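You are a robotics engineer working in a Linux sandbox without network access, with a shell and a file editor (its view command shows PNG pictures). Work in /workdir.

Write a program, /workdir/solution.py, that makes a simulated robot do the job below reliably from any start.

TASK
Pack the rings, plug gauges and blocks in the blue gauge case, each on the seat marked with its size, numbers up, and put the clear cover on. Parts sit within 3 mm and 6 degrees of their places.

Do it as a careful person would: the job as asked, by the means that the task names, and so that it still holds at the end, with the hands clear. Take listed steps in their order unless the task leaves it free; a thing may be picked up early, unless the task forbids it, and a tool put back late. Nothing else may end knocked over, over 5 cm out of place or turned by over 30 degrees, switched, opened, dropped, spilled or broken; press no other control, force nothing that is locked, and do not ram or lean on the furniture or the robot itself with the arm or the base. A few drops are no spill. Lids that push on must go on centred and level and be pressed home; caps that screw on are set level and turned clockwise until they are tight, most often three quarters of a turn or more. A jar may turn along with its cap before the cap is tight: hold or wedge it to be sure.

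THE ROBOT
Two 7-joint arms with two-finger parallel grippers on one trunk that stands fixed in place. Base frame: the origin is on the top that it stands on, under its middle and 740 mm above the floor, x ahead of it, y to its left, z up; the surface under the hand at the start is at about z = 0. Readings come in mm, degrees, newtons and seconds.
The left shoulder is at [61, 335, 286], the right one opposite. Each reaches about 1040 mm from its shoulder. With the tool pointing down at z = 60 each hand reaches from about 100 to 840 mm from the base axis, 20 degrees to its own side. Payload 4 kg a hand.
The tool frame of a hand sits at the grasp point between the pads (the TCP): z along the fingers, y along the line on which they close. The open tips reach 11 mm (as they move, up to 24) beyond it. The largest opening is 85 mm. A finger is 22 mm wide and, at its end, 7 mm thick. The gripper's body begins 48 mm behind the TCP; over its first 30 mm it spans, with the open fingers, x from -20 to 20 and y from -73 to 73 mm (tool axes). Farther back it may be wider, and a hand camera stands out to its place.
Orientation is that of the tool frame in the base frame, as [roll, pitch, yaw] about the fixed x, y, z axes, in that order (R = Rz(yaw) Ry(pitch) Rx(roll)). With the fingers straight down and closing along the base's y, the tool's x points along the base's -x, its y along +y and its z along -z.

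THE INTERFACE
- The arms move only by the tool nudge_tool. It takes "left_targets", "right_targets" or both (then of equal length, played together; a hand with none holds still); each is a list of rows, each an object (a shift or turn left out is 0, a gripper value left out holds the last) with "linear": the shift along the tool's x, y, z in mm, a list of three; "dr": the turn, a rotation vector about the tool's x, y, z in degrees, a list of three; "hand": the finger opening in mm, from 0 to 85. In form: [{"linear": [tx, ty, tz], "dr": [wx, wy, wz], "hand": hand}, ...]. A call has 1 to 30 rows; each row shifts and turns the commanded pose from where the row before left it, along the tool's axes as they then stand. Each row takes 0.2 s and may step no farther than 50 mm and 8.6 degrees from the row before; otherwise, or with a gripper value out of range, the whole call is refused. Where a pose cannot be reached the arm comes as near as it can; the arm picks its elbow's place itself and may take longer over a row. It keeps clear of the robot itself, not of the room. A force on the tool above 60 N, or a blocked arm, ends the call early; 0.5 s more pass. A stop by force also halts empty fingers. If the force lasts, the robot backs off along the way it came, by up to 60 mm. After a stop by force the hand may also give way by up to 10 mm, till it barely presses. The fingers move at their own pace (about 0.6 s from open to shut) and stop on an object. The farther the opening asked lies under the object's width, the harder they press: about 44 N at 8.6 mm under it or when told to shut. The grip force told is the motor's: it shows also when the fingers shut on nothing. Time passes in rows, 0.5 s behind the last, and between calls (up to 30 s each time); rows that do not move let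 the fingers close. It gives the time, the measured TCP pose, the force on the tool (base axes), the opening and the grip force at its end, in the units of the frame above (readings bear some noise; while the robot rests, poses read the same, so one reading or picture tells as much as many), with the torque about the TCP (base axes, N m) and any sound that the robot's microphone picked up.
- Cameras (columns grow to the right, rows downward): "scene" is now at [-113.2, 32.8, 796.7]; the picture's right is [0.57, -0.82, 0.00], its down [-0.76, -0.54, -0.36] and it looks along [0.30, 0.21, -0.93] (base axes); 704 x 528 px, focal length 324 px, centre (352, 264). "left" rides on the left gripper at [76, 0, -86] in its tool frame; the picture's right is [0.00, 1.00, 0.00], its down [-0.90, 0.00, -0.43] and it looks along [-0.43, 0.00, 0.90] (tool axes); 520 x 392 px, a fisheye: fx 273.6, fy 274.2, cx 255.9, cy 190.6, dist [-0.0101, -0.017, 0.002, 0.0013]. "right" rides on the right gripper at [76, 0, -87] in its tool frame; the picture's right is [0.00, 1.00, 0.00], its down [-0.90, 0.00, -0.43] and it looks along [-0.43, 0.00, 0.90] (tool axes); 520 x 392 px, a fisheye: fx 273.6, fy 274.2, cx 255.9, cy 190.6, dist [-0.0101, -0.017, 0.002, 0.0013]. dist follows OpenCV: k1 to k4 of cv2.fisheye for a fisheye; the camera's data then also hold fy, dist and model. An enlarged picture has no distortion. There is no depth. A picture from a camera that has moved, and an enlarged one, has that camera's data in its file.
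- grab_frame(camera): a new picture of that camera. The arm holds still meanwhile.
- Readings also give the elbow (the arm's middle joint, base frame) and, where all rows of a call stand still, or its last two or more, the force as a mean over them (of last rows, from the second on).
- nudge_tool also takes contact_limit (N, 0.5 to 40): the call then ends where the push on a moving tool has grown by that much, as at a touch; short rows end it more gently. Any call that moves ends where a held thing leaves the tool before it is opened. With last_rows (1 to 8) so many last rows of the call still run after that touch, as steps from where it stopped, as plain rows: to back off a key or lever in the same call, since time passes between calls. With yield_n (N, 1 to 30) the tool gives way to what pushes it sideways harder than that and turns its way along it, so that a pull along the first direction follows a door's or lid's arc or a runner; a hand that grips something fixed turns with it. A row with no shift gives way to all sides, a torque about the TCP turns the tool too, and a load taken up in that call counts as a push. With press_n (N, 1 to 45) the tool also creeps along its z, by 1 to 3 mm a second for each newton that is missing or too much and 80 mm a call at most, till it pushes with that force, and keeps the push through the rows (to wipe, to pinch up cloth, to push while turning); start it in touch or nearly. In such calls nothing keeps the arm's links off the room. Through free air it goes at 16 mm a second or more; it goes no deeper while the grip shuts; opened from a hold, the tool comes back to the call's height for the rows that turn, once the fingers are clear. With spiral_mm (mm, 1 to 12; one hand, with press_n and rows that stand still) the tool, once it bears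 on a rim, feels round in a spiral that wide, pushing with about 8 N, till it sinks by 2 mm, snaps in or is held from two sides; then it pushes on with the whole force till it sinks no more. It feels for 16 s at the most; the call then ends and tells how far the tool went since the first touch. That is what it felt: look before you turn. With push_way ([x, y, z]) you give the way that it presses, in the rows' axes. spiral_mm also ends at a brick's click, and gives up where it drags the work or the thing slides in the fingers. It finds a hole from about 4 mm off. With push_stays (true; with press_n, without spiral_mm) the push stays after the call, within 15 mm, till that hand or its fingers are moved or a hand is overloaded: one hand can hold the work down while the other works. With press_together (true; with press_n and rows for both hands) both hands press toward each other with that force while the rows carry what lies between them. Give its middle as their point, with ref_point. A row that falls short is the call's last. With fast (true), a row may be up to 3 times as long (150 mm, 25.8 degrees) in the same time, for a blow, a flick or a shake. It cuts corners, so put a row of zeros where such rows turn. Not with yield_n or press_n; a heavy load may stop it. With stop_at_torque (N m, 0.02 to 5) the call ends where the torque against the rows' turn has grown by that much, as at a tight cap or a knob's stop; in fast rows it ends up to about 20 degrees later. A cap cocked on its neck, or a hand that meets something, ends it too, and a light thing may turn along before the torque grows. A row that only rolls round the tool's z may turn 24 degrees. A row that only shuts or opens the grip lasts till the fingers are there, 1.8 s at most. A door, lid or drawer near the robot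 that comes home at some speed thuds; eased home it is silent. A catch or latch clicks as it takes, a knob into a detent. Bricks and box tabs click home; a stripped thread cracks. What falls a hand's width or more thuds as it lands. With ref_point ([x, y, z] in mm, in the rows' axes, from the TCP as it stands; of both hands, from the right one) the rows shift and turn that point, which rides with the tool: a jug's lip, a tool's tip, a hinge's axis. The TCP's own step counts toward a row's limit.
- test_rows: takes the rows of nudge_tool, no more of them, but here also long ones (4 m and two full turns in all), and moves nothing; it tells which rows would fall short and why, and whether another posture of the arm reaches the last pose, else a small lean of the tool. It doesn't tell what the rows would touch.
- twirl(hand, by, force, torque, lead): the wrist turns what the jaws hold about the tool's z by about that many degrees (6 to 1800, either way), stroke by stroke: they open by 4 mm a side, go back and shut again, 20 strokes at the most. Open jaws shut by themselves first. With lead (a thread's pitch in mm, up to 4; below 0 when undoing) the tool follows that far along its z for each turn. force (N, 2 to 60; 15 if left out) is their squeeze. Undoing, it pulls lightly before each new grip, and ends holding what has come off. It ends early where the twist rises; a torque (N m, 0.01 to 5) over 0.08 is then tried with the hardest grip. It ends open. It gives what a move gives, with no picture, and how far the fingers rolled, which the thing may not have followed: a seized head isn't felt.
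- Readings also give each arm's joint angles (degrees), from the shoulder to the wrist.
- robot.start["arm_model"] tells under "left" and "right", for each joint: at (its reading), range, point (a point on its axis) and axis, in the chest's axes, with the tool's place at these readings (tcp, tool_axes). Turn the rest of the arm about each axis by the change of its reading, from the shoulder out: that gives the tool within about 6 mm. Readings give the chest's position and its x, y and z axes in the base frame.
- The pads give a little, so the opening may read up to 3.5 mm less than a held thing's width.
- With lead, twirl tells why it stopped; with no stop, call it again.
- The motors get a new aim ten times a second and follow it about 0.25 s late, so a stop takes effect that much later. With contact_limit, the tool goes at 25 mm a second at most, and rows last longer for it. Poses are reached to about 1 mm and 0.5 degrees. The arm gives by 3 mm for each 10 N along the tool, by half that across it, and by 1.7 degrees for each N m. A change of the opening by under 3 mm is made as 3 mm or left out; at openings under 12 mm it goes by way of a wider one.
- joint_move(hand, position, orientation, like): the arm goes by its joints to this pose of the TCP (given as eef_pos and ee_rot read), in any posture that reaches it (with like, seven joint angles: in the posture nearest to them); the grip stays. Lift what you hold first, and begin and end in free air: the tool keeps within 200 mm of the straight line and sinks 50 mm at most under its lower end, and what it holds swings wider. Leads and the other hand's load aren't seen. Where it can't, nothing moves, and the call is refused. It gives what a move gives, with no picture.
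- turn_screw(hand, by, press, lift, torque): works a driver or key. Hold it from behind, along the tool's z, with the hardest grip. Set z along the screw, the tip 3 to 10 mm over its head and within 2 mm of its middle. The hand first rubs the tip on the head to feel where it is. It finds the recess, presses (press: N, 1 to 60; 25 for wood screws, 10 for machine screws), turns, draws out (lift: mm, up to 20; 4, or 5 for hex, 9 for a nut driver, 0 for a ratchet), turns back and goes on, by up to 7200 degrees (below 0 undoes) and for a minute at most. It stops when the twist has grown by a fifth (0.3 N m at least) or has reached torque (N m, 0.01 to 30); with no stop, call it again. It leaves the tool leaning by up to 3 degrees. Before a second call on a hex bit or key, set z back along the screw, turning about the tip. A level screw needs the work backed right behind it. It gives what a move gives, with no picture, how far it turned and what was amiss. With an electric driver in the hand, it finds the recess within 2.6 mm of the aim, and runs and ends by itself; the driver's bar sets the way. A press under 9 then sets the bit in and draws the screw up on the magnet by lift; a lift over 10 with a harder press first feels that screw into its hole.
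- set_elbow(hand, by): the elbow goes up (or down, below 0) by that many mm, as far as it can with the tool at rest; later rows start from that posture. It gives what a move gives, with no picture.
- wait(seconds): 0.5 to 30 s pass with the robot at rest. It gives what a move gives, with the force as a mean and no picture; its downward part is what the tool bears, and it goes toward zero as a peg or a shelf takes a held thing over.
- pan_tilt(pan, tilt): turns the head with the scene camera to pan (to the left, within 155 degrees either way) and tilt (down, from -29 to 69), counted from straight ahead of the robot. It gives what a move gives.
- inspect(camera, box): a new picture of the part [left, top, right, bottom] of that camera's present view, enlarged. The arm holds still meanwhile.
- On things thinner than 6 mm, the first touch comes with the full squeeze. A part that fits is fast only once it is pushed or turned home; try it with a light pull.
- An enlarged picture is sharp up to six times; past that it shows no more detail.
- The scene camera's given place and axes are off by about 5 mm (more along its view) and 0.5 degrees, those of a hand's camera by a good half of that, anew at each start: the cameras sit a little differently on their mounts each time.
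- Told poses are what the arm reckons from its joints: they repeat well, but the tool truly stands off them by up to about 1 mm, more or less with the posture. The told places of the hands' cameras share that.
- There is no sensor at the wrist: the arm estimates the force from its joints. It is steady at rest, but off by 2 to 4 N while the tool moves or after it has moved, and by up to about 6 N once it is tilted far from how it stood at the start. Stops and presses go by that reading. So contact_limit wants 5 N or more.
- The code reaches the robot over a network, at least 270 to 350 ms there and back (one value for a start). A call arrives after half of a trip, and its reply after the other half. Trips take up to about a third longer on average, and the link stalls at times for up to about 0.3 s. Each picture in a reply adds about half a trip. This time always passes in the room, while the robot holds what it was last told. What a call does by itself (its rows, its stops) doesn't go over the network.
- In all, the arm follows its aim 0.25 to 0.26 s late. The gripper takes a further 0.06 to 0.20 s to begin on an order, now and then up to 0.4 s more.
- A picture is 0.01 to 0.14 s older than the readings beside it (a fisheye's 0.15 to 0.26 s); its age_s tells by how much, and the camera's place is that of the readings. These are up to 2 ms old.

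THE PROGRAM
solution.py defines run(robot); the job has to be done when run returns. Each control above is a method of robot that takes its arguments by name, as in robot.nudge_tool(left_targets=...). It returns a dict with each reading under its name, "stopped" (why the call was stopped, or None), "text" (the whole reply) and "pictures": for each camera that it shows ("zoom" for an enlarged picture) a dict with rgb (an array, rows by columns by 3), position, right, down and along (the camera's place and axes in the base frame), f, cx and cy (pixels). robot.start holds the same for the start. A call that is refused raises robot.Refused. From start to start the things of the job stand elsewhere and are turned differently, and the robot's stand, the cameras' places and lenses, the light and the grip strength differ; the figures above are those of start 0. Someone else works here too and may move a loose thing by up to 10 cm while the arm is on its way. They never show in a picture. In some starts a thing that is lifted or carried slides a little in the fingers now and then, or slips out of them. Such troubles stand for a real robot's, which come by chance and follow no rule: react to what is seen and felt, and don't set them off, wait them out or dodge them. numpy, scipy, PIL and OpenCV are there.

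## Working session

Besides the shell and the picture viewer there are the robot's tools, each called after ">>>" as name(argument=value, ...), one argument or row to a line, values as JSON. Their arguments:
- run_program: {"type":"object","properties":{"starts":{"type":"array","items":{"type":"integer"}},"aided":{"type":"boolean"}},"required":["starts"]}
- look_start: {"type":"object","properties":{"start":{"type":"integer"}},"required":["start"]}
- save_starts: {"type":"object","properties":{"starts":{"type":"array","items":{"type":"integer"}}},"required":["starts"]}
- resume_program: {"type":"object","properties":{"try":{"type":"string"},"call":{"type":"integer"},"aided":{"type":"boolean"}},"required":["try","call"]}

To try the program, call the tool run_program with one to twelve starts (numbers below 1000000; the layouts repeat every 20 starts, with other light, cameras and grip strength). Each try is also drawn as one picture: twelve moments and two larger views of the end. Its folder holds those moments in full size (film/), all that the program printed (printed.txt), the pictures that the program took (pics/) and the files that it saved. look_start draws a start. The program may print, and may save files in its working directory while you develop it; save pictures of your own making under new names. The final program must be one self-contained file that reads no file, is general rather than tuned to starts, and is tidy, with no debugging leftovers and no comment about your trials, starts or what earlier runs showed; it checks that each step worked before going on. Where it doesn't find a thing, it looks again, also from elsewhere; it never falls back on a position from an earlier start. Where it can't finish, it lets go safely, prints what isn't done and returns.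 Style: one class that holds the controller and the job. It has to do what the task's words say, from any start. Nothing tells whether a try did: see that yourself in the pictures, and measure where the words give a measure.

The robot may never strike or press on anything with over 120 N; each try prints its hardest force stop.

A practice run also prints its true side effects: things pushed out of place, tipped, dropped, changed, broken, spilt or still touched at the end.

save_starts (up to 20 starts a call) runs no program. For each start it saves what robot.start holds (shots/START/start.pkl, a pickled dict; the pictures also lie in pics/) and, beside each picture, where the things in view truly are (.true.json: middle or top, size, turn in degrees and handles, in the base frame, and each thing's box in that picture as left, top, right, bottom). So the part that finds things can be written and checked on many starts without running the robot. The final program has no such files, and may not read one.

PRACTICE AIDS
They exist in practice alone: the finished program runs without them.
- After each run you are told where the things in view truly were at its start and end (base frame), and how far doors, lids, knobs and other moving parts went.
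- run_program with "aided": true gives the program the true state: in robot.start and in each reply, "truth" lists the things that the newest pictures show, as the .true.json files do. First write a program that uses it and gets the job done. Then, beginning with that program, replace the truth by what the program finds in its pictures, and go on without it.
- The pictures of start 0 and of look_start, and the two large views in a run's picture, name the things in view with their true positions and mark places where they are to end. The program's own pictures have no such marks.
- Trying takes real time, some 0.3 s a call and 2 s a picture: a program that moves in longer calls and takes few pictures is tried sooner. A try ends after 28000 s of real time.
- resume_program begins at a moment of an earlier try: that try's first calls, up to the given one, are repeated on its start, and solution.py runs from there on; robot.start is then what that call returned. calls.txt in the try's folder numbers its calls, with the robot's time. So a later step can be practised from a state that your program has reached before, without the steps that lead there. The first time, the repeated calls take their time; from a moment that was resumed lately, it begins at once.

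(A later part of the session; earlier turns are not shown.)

>>> run_program(
  starts=[312,313,314,315,316,317,318,319,320,321,322,323],
)

```text
start 312: the program ran to its end; ended at 581 s after 379 calls; force stops 0; side effects: none; picture: runs/026_start312/film.png
truly, at the start (base frame, mm): setting ring middle [303.0, -108.0, 8.0], turned 15.0 degrees; setting ring middle [-36.0, 189.0, 8.0], turned -31.0 degrees; setting ring middle [279.0, -10.0, 8.0], turned -105.0 degrees; plug gauge middle [0.0, 288.0, 31.0], turned 164.0 degrees; plug gauge middle [291.0, -169.0, 31.0], turned -77.0 degrees; plug gauge middle [-67.0, 105.0, 31.0], turned 108.0 degrees; plug gauge middle [267.0, 90.0, 31.0], turned 80.0 degrees; length block middle [227.0, -98.0, 10.0], turned 62.0 degrees; length block middle [393.0, -126.0, 10.0], turned 122.0 degrees; dust cover middle [291.0, 542.0, 51.0], turned 23.0 degrees; gauge case middle [235.0, 250.0, 24.0], turned 90.0 degrees
truly, at the end (base frame, mm): setting ring middle [280.0, 176.0, 44.0], turned 0.0 degrees; setting ring middle [280.0, 245.0, 44.0], turned -31.0 degrees; setting ring middle [280.0, 319.0, 44.0], turned -91.0 degrees; plug gauge middle [167.0, 172.0, 51.0], turned 164.0 degrees; plug gauge middle [167.0, 224.0, 51.0], turned -46.0 degrees; plug gauge middle [167.0, 276.0, 51.0], turned 17.0 degrees; plug gauge middle [167.0, 328.0, 51.0], turned 4.0 degrees; length block middle [220.0, 195.0, 39.0], turned 90.0 degrees; length block middle [220.0, 296.0, 39.0], turned 90.0 degrees; dust cover middle [235.0, 251.0, 67.0], turned -90.0 degrees; deburring brush middle [300.0, -885.0, 31.0], turned 90.0 degrees; drill middle [97.0, -783.0, 56.0], turned 90.0 degrees
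Trying again: the block has moved.
Trying again: the plug slipped out of the fingers.
All gauges are packed and the cover is on.

start 313: the program ran to its end; ended at 409 s after 294 calls; force stops 0; side effects: none; picture: runs/026_start313/film.png
truly, at the start (base frame, mm): setting ring middle [231.0, 18.0, 8.0], turned 113.0 degrees; setting ring middle [166.0, -66.0, 8.0], turned 156.0 degrees; setting ring middle [506.0, -160.0, 8.0], turned 61.0 degrees; plug gauge middle [43.0, -70.0, 31.0], turned -6.0 degrees; plug gauge middle [443.0, 211.0, 31.0], turned -169.0 degrees; plug gauge middle [355.0, 250.0, 31.0], turned 19.0 degrees; plug gauge middle [454.0, -341.0, 31.0], turned -68.0 degrees; length block middle [267.0, 175.0, 10.0], turned -77.0 degrees; length block middle [118.0, 117.0, 10.0], turned 11.0 degrees; dust cover middle [418.0, -515.0, 51.0], turned 39.0 degrees; plug gauge stand middle [420.0, 65.0, 11.0], turned -90.0 degrees; gauge case middle [315.0, -200.0, 24.0], turned -90.0 degrees
truly, at the end (base frame, mm): setting ring middle [270.0, -126.0, 44.0], turned 127.0 degrees; setting ring middle [270.0, -195.0, 44.0], turned 156.0 degrees; setting ring middle [270.0, -269.0, 44.0], turned 1.0 degrees; plug gauge middle [383.0, -122.0, 51.0], turned 24.0 degrees; plug gauge middle [383.0, -174.0, 51.0], turned 116.0 degrees; plug gauge middle [383.0, -226.0, 51.0], turned 49.0 degrees; plug gauge middle [383.0, -278.0, 51.0], turned -53.0 degrees; length block middle [330.0, -145.0, 39.0], turned -90.0 degrees; length block middle [330.0, -245.0, 39.0], turned -90.0 degrees; dust cover middle [316.0, -199.0, 67.0], turned 90.0 degrees
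All gauges are packed and the cover is on.

start 314: the program ran to its end; ended at 741 s after 492 calls; force stops 0; side effects: none; picture: runs/026_start314/film.png
truly, at the start (base frame, mm): setting ring middle [155.0, 33.0, 8.0], turned -33.0 degrees; setting ring middle [421.0, -253.0, 8.0], turned 68.0 degrees; setting ring middle [496.0, 10.0, 8.0], turned -175.0 degrees; plug gauge middle [227.0, 37.0, 31.0], turned -73.0 degrees; plug gauge middle [418.0, 154.0, 31.0], turned 77.0 degrees; plug gauge middle [297.0, -32.0, 31.0], turned -17.0 degrees; plug gauge middle [255.0, -90.0, 31.0], turned 92.0 degrees; length block middle [70.0, -74.0, 10.0], turned -64.0 degrees; length block middle [263.0, 210.0, 10.0], turned 175.0 degrees; dust cover middle [186.0, -545.0, 51.0], turned -129.0 degrees; gauge case middle [265.0, -250.0, 24.0], turned -90.0 degrees; plug gauge stand middle [370.0, 15.0, 11.0], turned -90.0 degrees
truly, at the end (base frame, mm): setting ring middle [220.0, -176.0, 44.0], turned -60.0 degrees; setting ring middle [220.0, -245.0, 44.0], turned 105.0 degrees; setting ring middle [220.0, -319.0, 44.0], turned 139.0 degrees; plug gauge middle [333.0, -172.0, 51.0], turned -88.0 degrees; plug gauge middle [333.0, -224.0, 51.0], turned 161.0 degrees; plug gauge middle [333.0, -276.0, 51.0], turned -62.0 degrees; plug gauge middle [333.0, -328.0, 51.0], turned -122.0 degrees; length block middle [280.0, -195.0, 39.0], turned -90.0 degrees; length block middle [280.0, -295.0, 39.0], turned -90.0 degrees; dust cover middle [266.0, -251.0, 67.0], turned 90.0 degrees; collet board middle [295.0, 855.0, 12.0], turned -90.0 degrees
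Trying again: the plug slipped out of the fingers.
Trying again: the plug slipped out of the fingers.
All gauges are packed and the cover is on.

start 315: the program ran to its end; ended at 382 s after 291 calls; force stops 0; side effects: none; picture: runs/026_start315/film.png
truly, at the start (base frame, mm): setting ring middle [542.0, -166.0, 8.0], turned 158.0 degrees; setting ring middle [104.0, -43.0, 8.0], turned 109.0 degrees; setting ring middle [113.0, -230.0, 8.0], turned 35.0 degrees; plug gauge middle [280.0, -73.0, 31.0], turned -166.0 degrees; plug gauge middle [458.0, -158.0, 31.0], turned -139.0 degrees; plug gauge middle [358.0, -256.0, 31.0], turned -55.0 degrees; plug gauge middle [465.0, -285.0, 31.0], turned -32.0 degrees; length block middle [361.0, -181.0, 10.0], turned 70.0 degrees; length block middle [516.0, 187.0, 10.0], turned 39.0 degrees; dust cover middle [257.0, 507.0, 51.0], turned -11.0 degrees; gauge case middle [335.0, 150.0, 24.0], turned 90.0 degrees; plug gauge stand middle [230.0, -115.0, 11.0], turned 90.0 degrees
truly, at the end (base frame, mm): setting ring middle [380.0, 76.0, 44.0], turned 38.0 degrees; setting ring middle [380.0, 145.0, 44.0], turned 154.0 degrees; setting ring middle [380.0, 219.0, 44.0], turned 61.0 degrees; plug gauge middle [267.0, 72.0, 51.0], turned -136.0 degrees; plug gauge middle [267.0, 124.0, 51.0], turned -94.0 degrees; plug gauge middle [267.0, 176.0, 51.0], turned 19.0 degrees; plug gauge middle [267.0, 228.0, 51.0], turned 178.0 degrees; length block middle [320.0, 95.0, 39.0], turned 90.0 degrees; length block middle [320.0, 195.0, 39.0], turned 90.0 degrees; dust cover middle [335.0, 150.0, 67.0], turned -90.0 degrees
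Trying again: the block has moved.
All gauges are packed and the cover is on.

start 316: the program ran to its end; ended at 415 s after 288 calls; force stops 0; side effects: none; picture: runs/026_start316/film.png
truly, at the start (base frame, mm): setting ring middle [581.0, 81.0, 8.0], turned 172.0 degrees; setting ring middle [133.0, -68.0, 8.0], turned 140.0 degrees; setting ring middle [415.0, -222.0, 8.0], turned -4.0 degrees; plug gauge middle [425.0, -18.0, 31.0], turned -99.0 degrees; plug gauge middle [324.0, 103.0, 31.0], turned 130.0 degrees; plug gauge middle [132.0, 161.0, 31.0], turned 56.0 degrees; plug gauge middle [190.0, 184.0, 31.0], turned 76.0 degrees; length block middle [333.0, 29.0, 10.0], turned 123.0 degrees; length block middle [499.0, -78.0, 10.0], turned -122.0 degrees; dust cover middle [279.0, 504.0, 51.0], turned -169.0 degrees; gauge case middle [335.0, 250.0, 24.0], turned 90.0 degrees; plug gauge stand middle [230.0, -15.0, 11.0], turned 90.0 degrees
truly, at the end (base frame, mm): setting ring middle [380.0, 176.0, 44.0], turned -173.0 degrees; setting ring middle [380.0, 245.0, 44.0], turned 80.0 degrees; setting ring middle [380.0, 319.0, 44.0], turned 147.0 degrees; plug gauge middle [267.0, 172.0, 51.0], turned -69.0 degrees; plug gauge middle [267.0, 224.0, 51.0], turned 130.0 degrees; plug gauge middle [267.0, 276.0, 51.0], turned 42.0 degrees; plug gauge middle [267.0, 328.0, 51.0], turned 32.0 degrees; length block middle [320.0, 195.0, 39.0], turned -90.0 degrees; length block middle [320.0, 295.0, 39.0], turned -90.0 degrees; dust cover middle [335.0, 249.0, 67.0], turned 90.0 degrees; drill middle [197.0, -783.0, 56.0], turned 90.0 degrees; deburring brush middle [400.0, -885.0, 31.0], turned 90.0 degrees; collet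 board middle [305.0, -855.0, 12.0], turned 90.0 degrees; end mill middle [197.0, -855.0, 50.0], turned 90.0 degrees
All gauges are packed and the cover is on.

start 317: the program ran to its end; ended at 404 s after 290 calls; force stops 0; side effects: none; picture: runs/026_start317/film.png
truly, at the start (base frame, mm): setting ring middle [530.0, 206.0, 8.0], turned -126.0 degrees; setting ring middle [505.0, -121.0, 8.0], turned -176.0 degrees; setting ring middle [295.0, 148.0, 8.0], turned 167.0 degrees; plug gauge middle [609.0, 47.0, 31.0], turned 91.0 degrees; plug gauge middle [437.0, -221.0, 31.0], turned -174.0 degrees; plug gauge middle [171.0, 5.0, 31.0], turned 144.0 degrees; plug gauge middle [306.0, -35.0, 31.0], turned -130.0 degrees; length block middle [233.0, -33.0, 10.0], turned -127.0 degrees; length block middle [124.0, -191.0, 10.0], turned -157.0 degrees; dust cover middle [434.0, -516.0, 51.0], turned -152.0 degrees; plug gauge stand middle [420.0, 65.0, 11.0], turned -90.0 degrees; gauge case middle [315.0, -200.0, 24.0], turned -90.0 degrees
truly, at the end (base frame, mm): setting ring middle [270.0, -126.0, 44.0], turned -140.0 degrees; setting ring middle [270.0, -195.0, 44.0], turned 125.0 degrees; setting ring middle [270.0, -269.0, 44.0], turned -163.0 degrees; plug gauge middle [383.0, -122.0, 51.0], turned 47.0 degrees; plug gauge middle [383.0, -174.0, 51.0], turned -145.0 degrees; plug gauge middle [383.0, -226.0, 51.0], turned 98.0 degrees; plug gauge middle [383.0, -278.0, 51.0], turned -25.0 degrees; length block middle [330.0, -146.0, 39.0], turned -90.0 degrees; length block middle [330.0, -246.0, 39.0], turned 90.0 degrees; dust cover middle [316.0, -199.0, 67.0], turned -90.0 degrees
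All gauges are packed and the cover is on.

start 318: the program ran to its end; ended at 635 s after 446 calls; force stops 0; side effects: none; picture: runs/026_start318/film.png
truly, at the start (base frame, mm): setting ring middle [169.0, 252.0, 8.0], turned 70.0 degrees; setting ring middle [106.0, -81.0, 8.0], turned -112.0 degrees; setting ring middle [483.0, -81.0, 8.0], turned 174.0 degrees; plug gauge middle [170.0, 110.0, 31.0], turned 142.0 degrees; plug gauge middle [534.0, 223.0, 31.0], turned -131.0 degrees; plug gauge middle [446.0, 22.0, 31.0], turned 34.0 degrees; plug gauge middle [342.0, 41.0, 31.0], turned -28.0 degrees; length block middle [193.0, 164.0, 10.0], turned -106.0 degrees; length block middle [169.0, -207.0, 10.0], turned -24.0 degrees; dust cover middle [449.0, 551.0, 51.0], turned 43.0 degrees; gauge case middle [335.0, 250.0, 24.0], turned 90.0 degrees; plug gauge stand middle [230.0, -15.0, 11.0], turned 90.0 degrees
truly, at the end (base frame, mm): setting ring middle [380.0, 177.0, 44.0], turned 55.0 degrees; setting ring middle [380.0, 245.0, 44.0], turned -142.0 degrees; setting ring middle [381.0, 319.0, 44.0], turned -76.0 degrees; plug gauge middle [267.0, 172.0, 51.0], turned 112.0 degrees; plug gauge middle [267.0, 224.0, 51.0], turned -116.0 degrees; plug gauge middle [267.0, 277.0, 51.0], turned 33.0 degrees; plug gauge middle [268.0, 329.0, 51.0], turned 61.0 degrees; length block middle [320.0, 196.0, 39.0], turned -90.0 degrees; length block middle [320.0, 296.0, 39.0], turned -90.0 degrees; dust cover middle [336.0, 250.0, 67.0], turned -90.0 degrees; drill middle [197.0, -783.0, 56.0], turned 90.0 degrees; deburring brush middle [400.0, -885.0, 31.0], turned 90.0 degrees; collet board middle [305.0, -855.0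, 12.0], turned 90.0 degrees; end mill middle [197.0, -855.0, 50.0], turned 90.0 degrees
Trying again: the block slipped out of the fingers.
Trying again: the ring slipped out of the fingers.
Trying again: the cover has moved.
All gauges are packed and the cover is on.

start 319: the program ran to its end; ended at 422 s after 308 calls; force stops 0; side effects: none; picture: runs/026_start319/film.png
truly, at the start (base frame, mm): setting ring middle [236.0, 104.0, 8.0], turned 178.0 degrees; setting ring middle [389.0, 242.0, 8.0], turned 120.0 degrees; setting ring middle [140.0, -25.0, 8.0], turned 74.0 degrees; plug gauge middle [483.0, 123.0, 31.0], turned 0.0 degrees; plug gauge middle [532.0, -200.0, 31.0], turned -96.0 degrees; plug gauge middle [225.0, 169.0, 31.0], turned -159.0 degrees; plug gauge middle [353.0, 91.0, 31.0], turned -120.0 degrees; length block middle [216.0, 30.0, 10.0], turned 87.0 degrees; length block middle [478.0, -130.0, 10.0], turned 64.0 degrees; dust cover middle [387.0, -546.0, 51.0], turned 58.0 degrees; plug gauge stand middle [420.0, 65.0, 11.0], turned -90.0 degrees; gauge case middle [315.0, -200.0, 24.0], turned -90.0 degrees
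truly, at the end (base frame, mm): setting ring middle [270.0, -126.0, 44.0], turned 163.0 degrees; setting ring middle [270.0, -195.0, 44.0], turned 75.0 degrees; setting ring middle [270.0, -269.0, 44.0], turned 179.0 degrees; plug gauge middle [383.0, -122.0, 51.0], turned -30.0 degrees; plug gauge middle [383.0, -174.0, 51.0], turned -97.0 degrees; plug gauge middle [383.0, -226.0, 51.0], turned -84.0 degrees; plug gauge middle [383.0, -279.0, 51.0], turned -75.0 degrees; length block middle [330.0, -146.0, 39.0], turned 90.0 degrees; length block middle [330.0, -246.0, 39.0], turned 90.0 degrees; dust cover middle [315.0, -200.0, 67.0], turned 90.0 degrees
All gauges are packed and the cover is on.

start 320: the program ran to its end; ended at 403 s after 290 calls; force stops 0; side effects: none; picture: runs/026_start320/film.png
truly, at the start (base frame, mm): setting ring middle [290.0, -169.0, 8.0], turned 73.0 degrees; setting ring middle [46.0, 181.0, 8.0], turned 161.0 degrees; setting ring middle [461.0, -103.0, 8.0], turned -1.0 degrees; plug gauge middle [199.0, -199.0, 31.0], turned 138.0 degrees; plug gauge middle [46.0, -76.0, 31.0], turned -19.0 degrees; plug gauge middle [109.0, 158.0, 31.0], turned -50.0 degrees; plug gauge middle [449.0, 170.0, 31.0], turned 165.0 degrees; length block middle [105.0, 28.0, 10.0], turned -43.0 degrees; length block middle [391.0, -162.0, 10.0], turned 174.0 degrees; dust cover middle [248.0, 513.0, 51.0], turned -155.0 degrees; gauge case middle [285.0, 200.0, 24.0], turned 90.0 degrees; plug gauge stand middle [180.0, -65.0, 11.0], turned 90.0 degrees
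truly, at the end (base frame, mm): setting ring middle [330.0, 126.0, 44.0], turned 74.0 degrees; setting ring middle [330.0, 195.0, 44.0], turned 86.0 degrees; setting ring middle [330.0, 269.0, 44.0], turned 29.0 degrees; plug gauge middle [217.0, 122.0, 51.0], turned 138.0 degrees; plug gauge middle [217.0, 174.0, 51.0], turned -49.0 degrees; plug gauge middle [217.0, 226.0, 51.0], turned -65.0 degrees; plug gauge middle [217.0, 278.0, 51.0], turned -166.0 degrees; length block middle [269.0, 145.0, 39.0], turned -90.0 degrees; length block middle [270.0, 245.0, 39.0], turned -90.0 degrees; dust cover middle [285.0, 200.0, 67.0], turned 90.0 degrees; drill middle [147.0, -833.0, 56.0], turned 90.0 degrees
All gauges are packed and the cover is on.

start 321: the program ran to its end; ended at 463 s after 335 calls; force stops 0; side effects: none; picture: runs/026_start321/film.png
truly, at the start (base frame, mm): setting ring middle [423.0, -39.0, 8.0], turned -72.0 degrees; setting ring middle [259.0, -213.0, 8.0], turned -8.0 degrees; setting ring middle [70.0, 141.0, 8.0], turned 172.0 degrees; plug gauge middle [179.0, -290.0, 31.0], turned -168.0 degrees; plug gauge middle [363.0, -154.0, 31.0], turned -24.0 degrees; plug gauge middle [225.0, -47.0, 31.0], turned 89.0 degrees; plug gauge middle [279.0, -19.0, 31.0], turned 39.0 degrees; length block middle [288.0, -88.0, 10.0], turned -177.0 degrees; length block middle [434.0, -144.0, 10.0], turned 178.0 degrees; dust cover middle [311.0, 469.0, 51.0], turned -89.0 degrees; gauge case middle [235.0, 150.0, 24.0], turned 90.0 degrees; plug gauge stand middle [130.0, -115.0, 11.0], turned 90.0 degrees
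truly, at the end (base frame, mm): setting ring middle [280.0, 76.0, 44.0], turned -57.0 degrees; setting ring middle [280.0, 145.0, 44.0], turned -8.0 degrees; setting ring middle [280.0, 219.0, 44.0], turned 167.0 degrees; plug gauge middle [167.0, 72.0, 51.0], turned 132.0 degrees; plug gauge middle [167.0, 124.0, 51.0], turned -93.0 degrees; plug gauge middle [167.0, 176.0, 51.0], turned 18.0 degrees; plug gauge middle [167.0, 228.0, 51.0], turned 52.0 degrees; length block middle [220.0, 95.0, 39.0], turned -90.0 degrees; length block middle [220.0, 195.0, 39.0], turned -90.0 degrees; dust cover middle [235.0, 149.0, 67.0], turned -90.0 degrees
Trying again: the ring slipped out of the fingers.
Trying again: the ring has moved.
All gauges are packed and the cover is on.

start 322: the program ran to its end; ended at 422 s after 288 calls; force stops 0; side effects: none; picture: runs/026_start322/film.png
truly, at the start (base frame, mm): setting ring middle [534.0, -193.0, 8.0], turned -68.0 degrees; setting ring middle [401.0, 9.0, 8.0], turned -88.0 degrees; setting ring middle [313.0, -8.0, 8.0], turned 127.0 degrees; plug gauge middle [488.0, -51.0, 31.0], turned -143.0 degrees; plug gauge middle [127.0, 25.0, 31.0], turned -143.0 degrees; plug gauge middle [358.0, -167.0, 31.0], turned 168.0 degrees; plug gauge middle [305.0, -289.0, 31.0], turned -75.0 degrees; length block middle [147.0, -148.0, 10.0], turned -94.0 degrees; length block middle [129.0, 113.0, 10.0], turned 19.0 degrees; dust cover middle [378.0, 517.0, 51.0], turned -162.0 degrees; gauge case middle [335.0, 200.0, 24.0], turned 90.0 degrees; plug gauge stand middle [230.0, -65.0, 11.0], turned 90.0 degrees
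truly, at the end (base frame, mm): setting ring middle [380.0, 126.0, 44.0], turned -8.0 degrees; setting ring middle [380.0, 195.0, 44.0], turned -43.0 degrees; setting ring middle [380.0, 269.0, 44.0], turned 142.0 degrees; plug gauge middle [267.0, 122.0, 51.0], turned -113.0 degrees; plug gauge middle [267.0, 174.0, 51.0], turned -128.0 degrees; plug gauge middle [267.0, 226.0, 51.0], turned -117.0 degrees; plug gauge middle [267.0, 278.0, 51.0], turned -90.0 degrees; length block middle [320.0, 145.0, 39.0], turned -90.0 degrees; length block middle [320.0, 245.0, 39.0], turned -90.0 degrees; dust cover middle [335.0, 200.0, 67.0], turned 90.0 degrees; drill middle [197.0, -833.0, 56.0], turned 90.0 degrees
All gauges are packed and the cover is on.

start 323: the program ran to its end; ended at 805 s after 540 calls; force stops 0; side effects: none; picture: runs/026_start323/film.png
truly, at the start (base frame, mm): setting ring middle [282.0, -199.0, 8.0], turned -14.0 degrees; setting ring middle [125.0, 3.0, 8.0], turned -144.0 degrees; setting ring middle [522.0, 55.0, 8.0], turned -116.0 degrees; plug gauge middle [487.0, 165.0, 31.0], turned -162.0 degrees; plug gauge middle [186.0, 102.0, 31.0], turned 112.0 degrees; plug gauge middle [318.0, -28.0, 31.0], turned 73.0 degrees; plug gauge middle [178.0, 224.0, 31.0], turned -16.0 degrees; length block middle [475.0, -122.0, 10.0], turned -14.0 degrees; length block middle [307.0, 49.0, 10.0], turned 102.0 degrees; dust cover middle [308.0, 589.0, 51.0], turned 133.0 degrees; gauge case middle [335.0, 250.0, 24.0], turned 90.0 degrees; plug gauge stand middle [230.0, -15.0, 11.0], turned 90.0 degrees
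truly, at the end (base frame, mm): setting ring middle [380.0, 176.0, 44.0], turned -45.0 degrees; setting ring middle [380.0, 245.0, 44.0], turned 105.0 degrees; setting ring middle [380.0, 319.0, 44.0], turned -56.0 degrees; plug gauge middle [267.0, 172.0, 51.0], turned -117.0 degrees; plug gauge middle [267.0, 224.0, 51.0], turned 112.0 degrees; plug gauge middle [267.0, 276.0, 51.0], turned 44.0 degrees; plug gauge middle [99.0, 328.0, 10.0], turned -40.0 degrees; length block middle [320.0, 195.0, 39.0], turned 90.0 degrees; length block middle [320.0, 295.0, 39.0], turned -90.0 degrees; dust cover middle [308.0, 589.0, 51.0], turned 133.0 degrees; drill middle [197.0, -783.0, 56.0], turned 90.0 degrees; deburring brush middle [400.0, -885.0, 31.0], turned 90.0 degrees; collet board middle [305.0, -855.0, 12.0], turned 90.0 degrees; end mill middle [197.0, -855.0, 50.0], turned 90.0 degrees
Trying again: the plug slipped out of the fingers.
Trying again: no arm can take the plug where it is.
Trying again: the ring slipped out of the fingers.
Not done: plug 20, the cover
```

View /workdir/runs/026_start323/film.png

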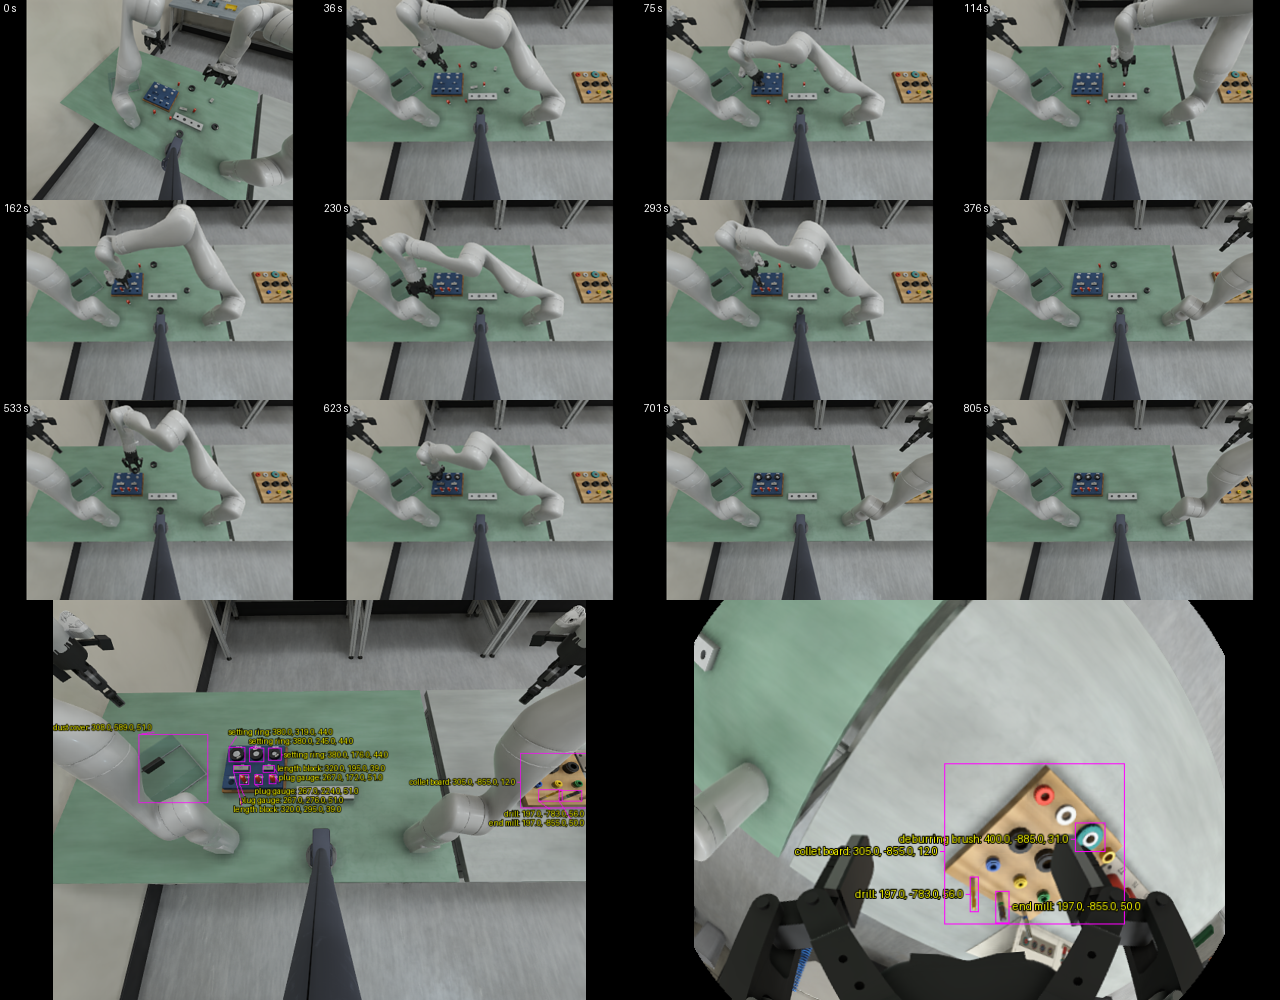

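```bash
cd /workdir && cat runs/026_start323/printed.txt && ls runs/026_start323/ runs/026_start323/film && cut -c1-200 runs/026_start323/calls.txt | head -150
```

```text
Trying again: the plug slipped out of the fingers.
Trying again: no arm can take the plug where it is.
Trying again: the ring slipped out of the fingers.
Not done: plug 20, the cover
runs/026_start323/:
calls.txt
film
film.png
pics
printed.txt
solution.py

runs/026_start323/film:
00_0s.png
01_36s.png
02_75s.png
03_114s.png
04_162s.png
05_230s.png
06_293s.png
07_376s.png
08_533s.png
09_623s.png
10_701s.png
11_805s.png
1 0.2 s test_rows
2 7.0 s nudge_tool
3 8.0 s nudge_tool
4 8.3 s test_rows
5 13.0 s nudge_tool
6 14.6 s pan_tilt
7 14.9 s grab_frame
8 15.4 s inspect
9 16.6 s inspect
10 17.7 s inspect
11 18.7 s grab_frame
12 19.6 s test_rows
13 24.6 s nudge_tool
14 24.9 s grab_frame
15 26.5 s test_rows
16 26.8 s test_rows
17 27.2 s test_rows
18 30.6 s nudge_tool
19 30.9 s grab_frame
20 31.4 s inspect
21 32.0 s test_rows
22 36.4 s nudge_tool
23 36.7 s grab_frame
24 37.3 s test_rows
25 44.1 s nudge_tool
26 44.4 s grab_frame
27 47.2 s test_rows
28 47.5 s test_rows
29 47.8 s test_rows
30 50.0 s nudge_tool
31 50.3 s grab_frame
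32 51.3 s inspect
33 52.1 s test_rows
34 52.4 s test_rows
35 54.4 s nudge_tool
36 54.7 s grab_frame
37 56.1 s nudge_tool
38 58.5 s nudge_tool
39 59.9 s nudge_tool
40 61.7 s nudge_tool
41 62.1 s test_rows
42 68.3 s nudge_tool
43 68.6 s grab_frame
44 70.3 s nudge_tool
45 71.7 s nudge_tool
46 72.0 s grab_frame
47 73.3 s nudge_tool
48 74.9 s nudge_tool
49 76.1 s nudge_tool
50 77.9 s nudge_tool
51 78.2 s grab_frame
52 79.1 s test_rows
53 79.5 s test_rows
54 79.8 s test_rows
55 83.6 s nudge_tool
56 83.9 s grab_frame
57 84.6 s inspect
58 85.2 s test_rows
59 85.5 s test_rows
60 87.5 s nudge_tool
61 87.9 s grab_frame
62 89.2 s nudge_tool
63 91.7 s nudge_tool
64 93.1 s nudge_tool
65 94.9 s nudge_tool
66 95.3 s test_rows
67 99.7 s nudge_tool
68 100.0 s grab_frame
69 101.8 s nudge_tool
70 103.2 s nudge_tool
71 103.5 s grab_frame
72 104.8 s nudge_tool
73 106.4 s nudge_tool
74 107.8 s nudge_tool
75 109.6 s nudge_tool
76 109.9 s grab_frame
77 110.9 s test_rows
78 111.2 s test_rows
79 111.5 s test_rows
80 113.9 s nudge_tool
81 114.2 s grab_frame
82 115.3 s inspect
83 116.0 s test_rows
84 116.3 s test_rows
85 118.3 s nudge_tool
86 118.6 s grab_frame
87 120.0 s nudge_tool
88 122.5 s nudge_tool
89 123.9 s nudge_tool
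90 125.7 s nudge_tool
91 126.1 s test_rows
92 129.9 s nudge_tool
93 130.2 s grab_frame
94 131.9 s nudge_tool
95 133.3 s nudge_tool
96 133.6 s grab_frame
97 135.0 s nudge_tool
98 137.2 s nudge_tool
99 138.4 s nudge_tool
100 140.2 s nudge_tool
101 140.5 s grab_frame
102 141.5 s test_rows
103 141.8 s test_rows
104 142.1 s test_rows
105 145.0 s nudge_tool
106 145.3 s grab_frame
107 146.3 s inspect
108 146.9 s test_rows
109 147.2 s test_rows
110 149.3 s nudge_tool
111 149.6 s grab_frame
112 151.0 s nudge_tool
113 153.4 s nudge_tool
114 154.8 s nudge_tool
115 156.6 s nudge_tool
116 157.0 s test_rows
117 159.6 s nudge_tool
118 159.9 s grab_frame
119 161.6 s nudge_tool
120 163.0 s nudge_tool
121 163.3 s grab_frame
122 164.6 s nudge_tool
123 166.8 s nudge_tool
124 168.1 s nudge_tool
125 169.8 s nudge_tool
126 170.2 s grab_frame
127 171.5 s test_rows
128 171.8 s test_rows
129 172.1 s test_rows
130 173.9 s nudge_tool
131 174.2 s grab_frame
132 175.1 s inspect
133 176.0 s test_rows
134 176.3 s test_rows
135 178.3 s nudge_tool
136 178.7 s grab_frame
137 180.1 s nudge_tool
138 182.5 s nudge_tool
139 183.9 s nudge_tool
140 185.6 s nudge_tool
141 186.8 s nudge_tool
142 187.1 s test_rows
143 188.7 s nudge_tool
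144 189.0 s grab_frame
145 190.0 s test_rows
146 191.8 s nudge_tool
147 192.1 s grab_frame
148 193.1 s test_rows
149 197.1 s nudge_tool
150 197.4 s grab_frame
```

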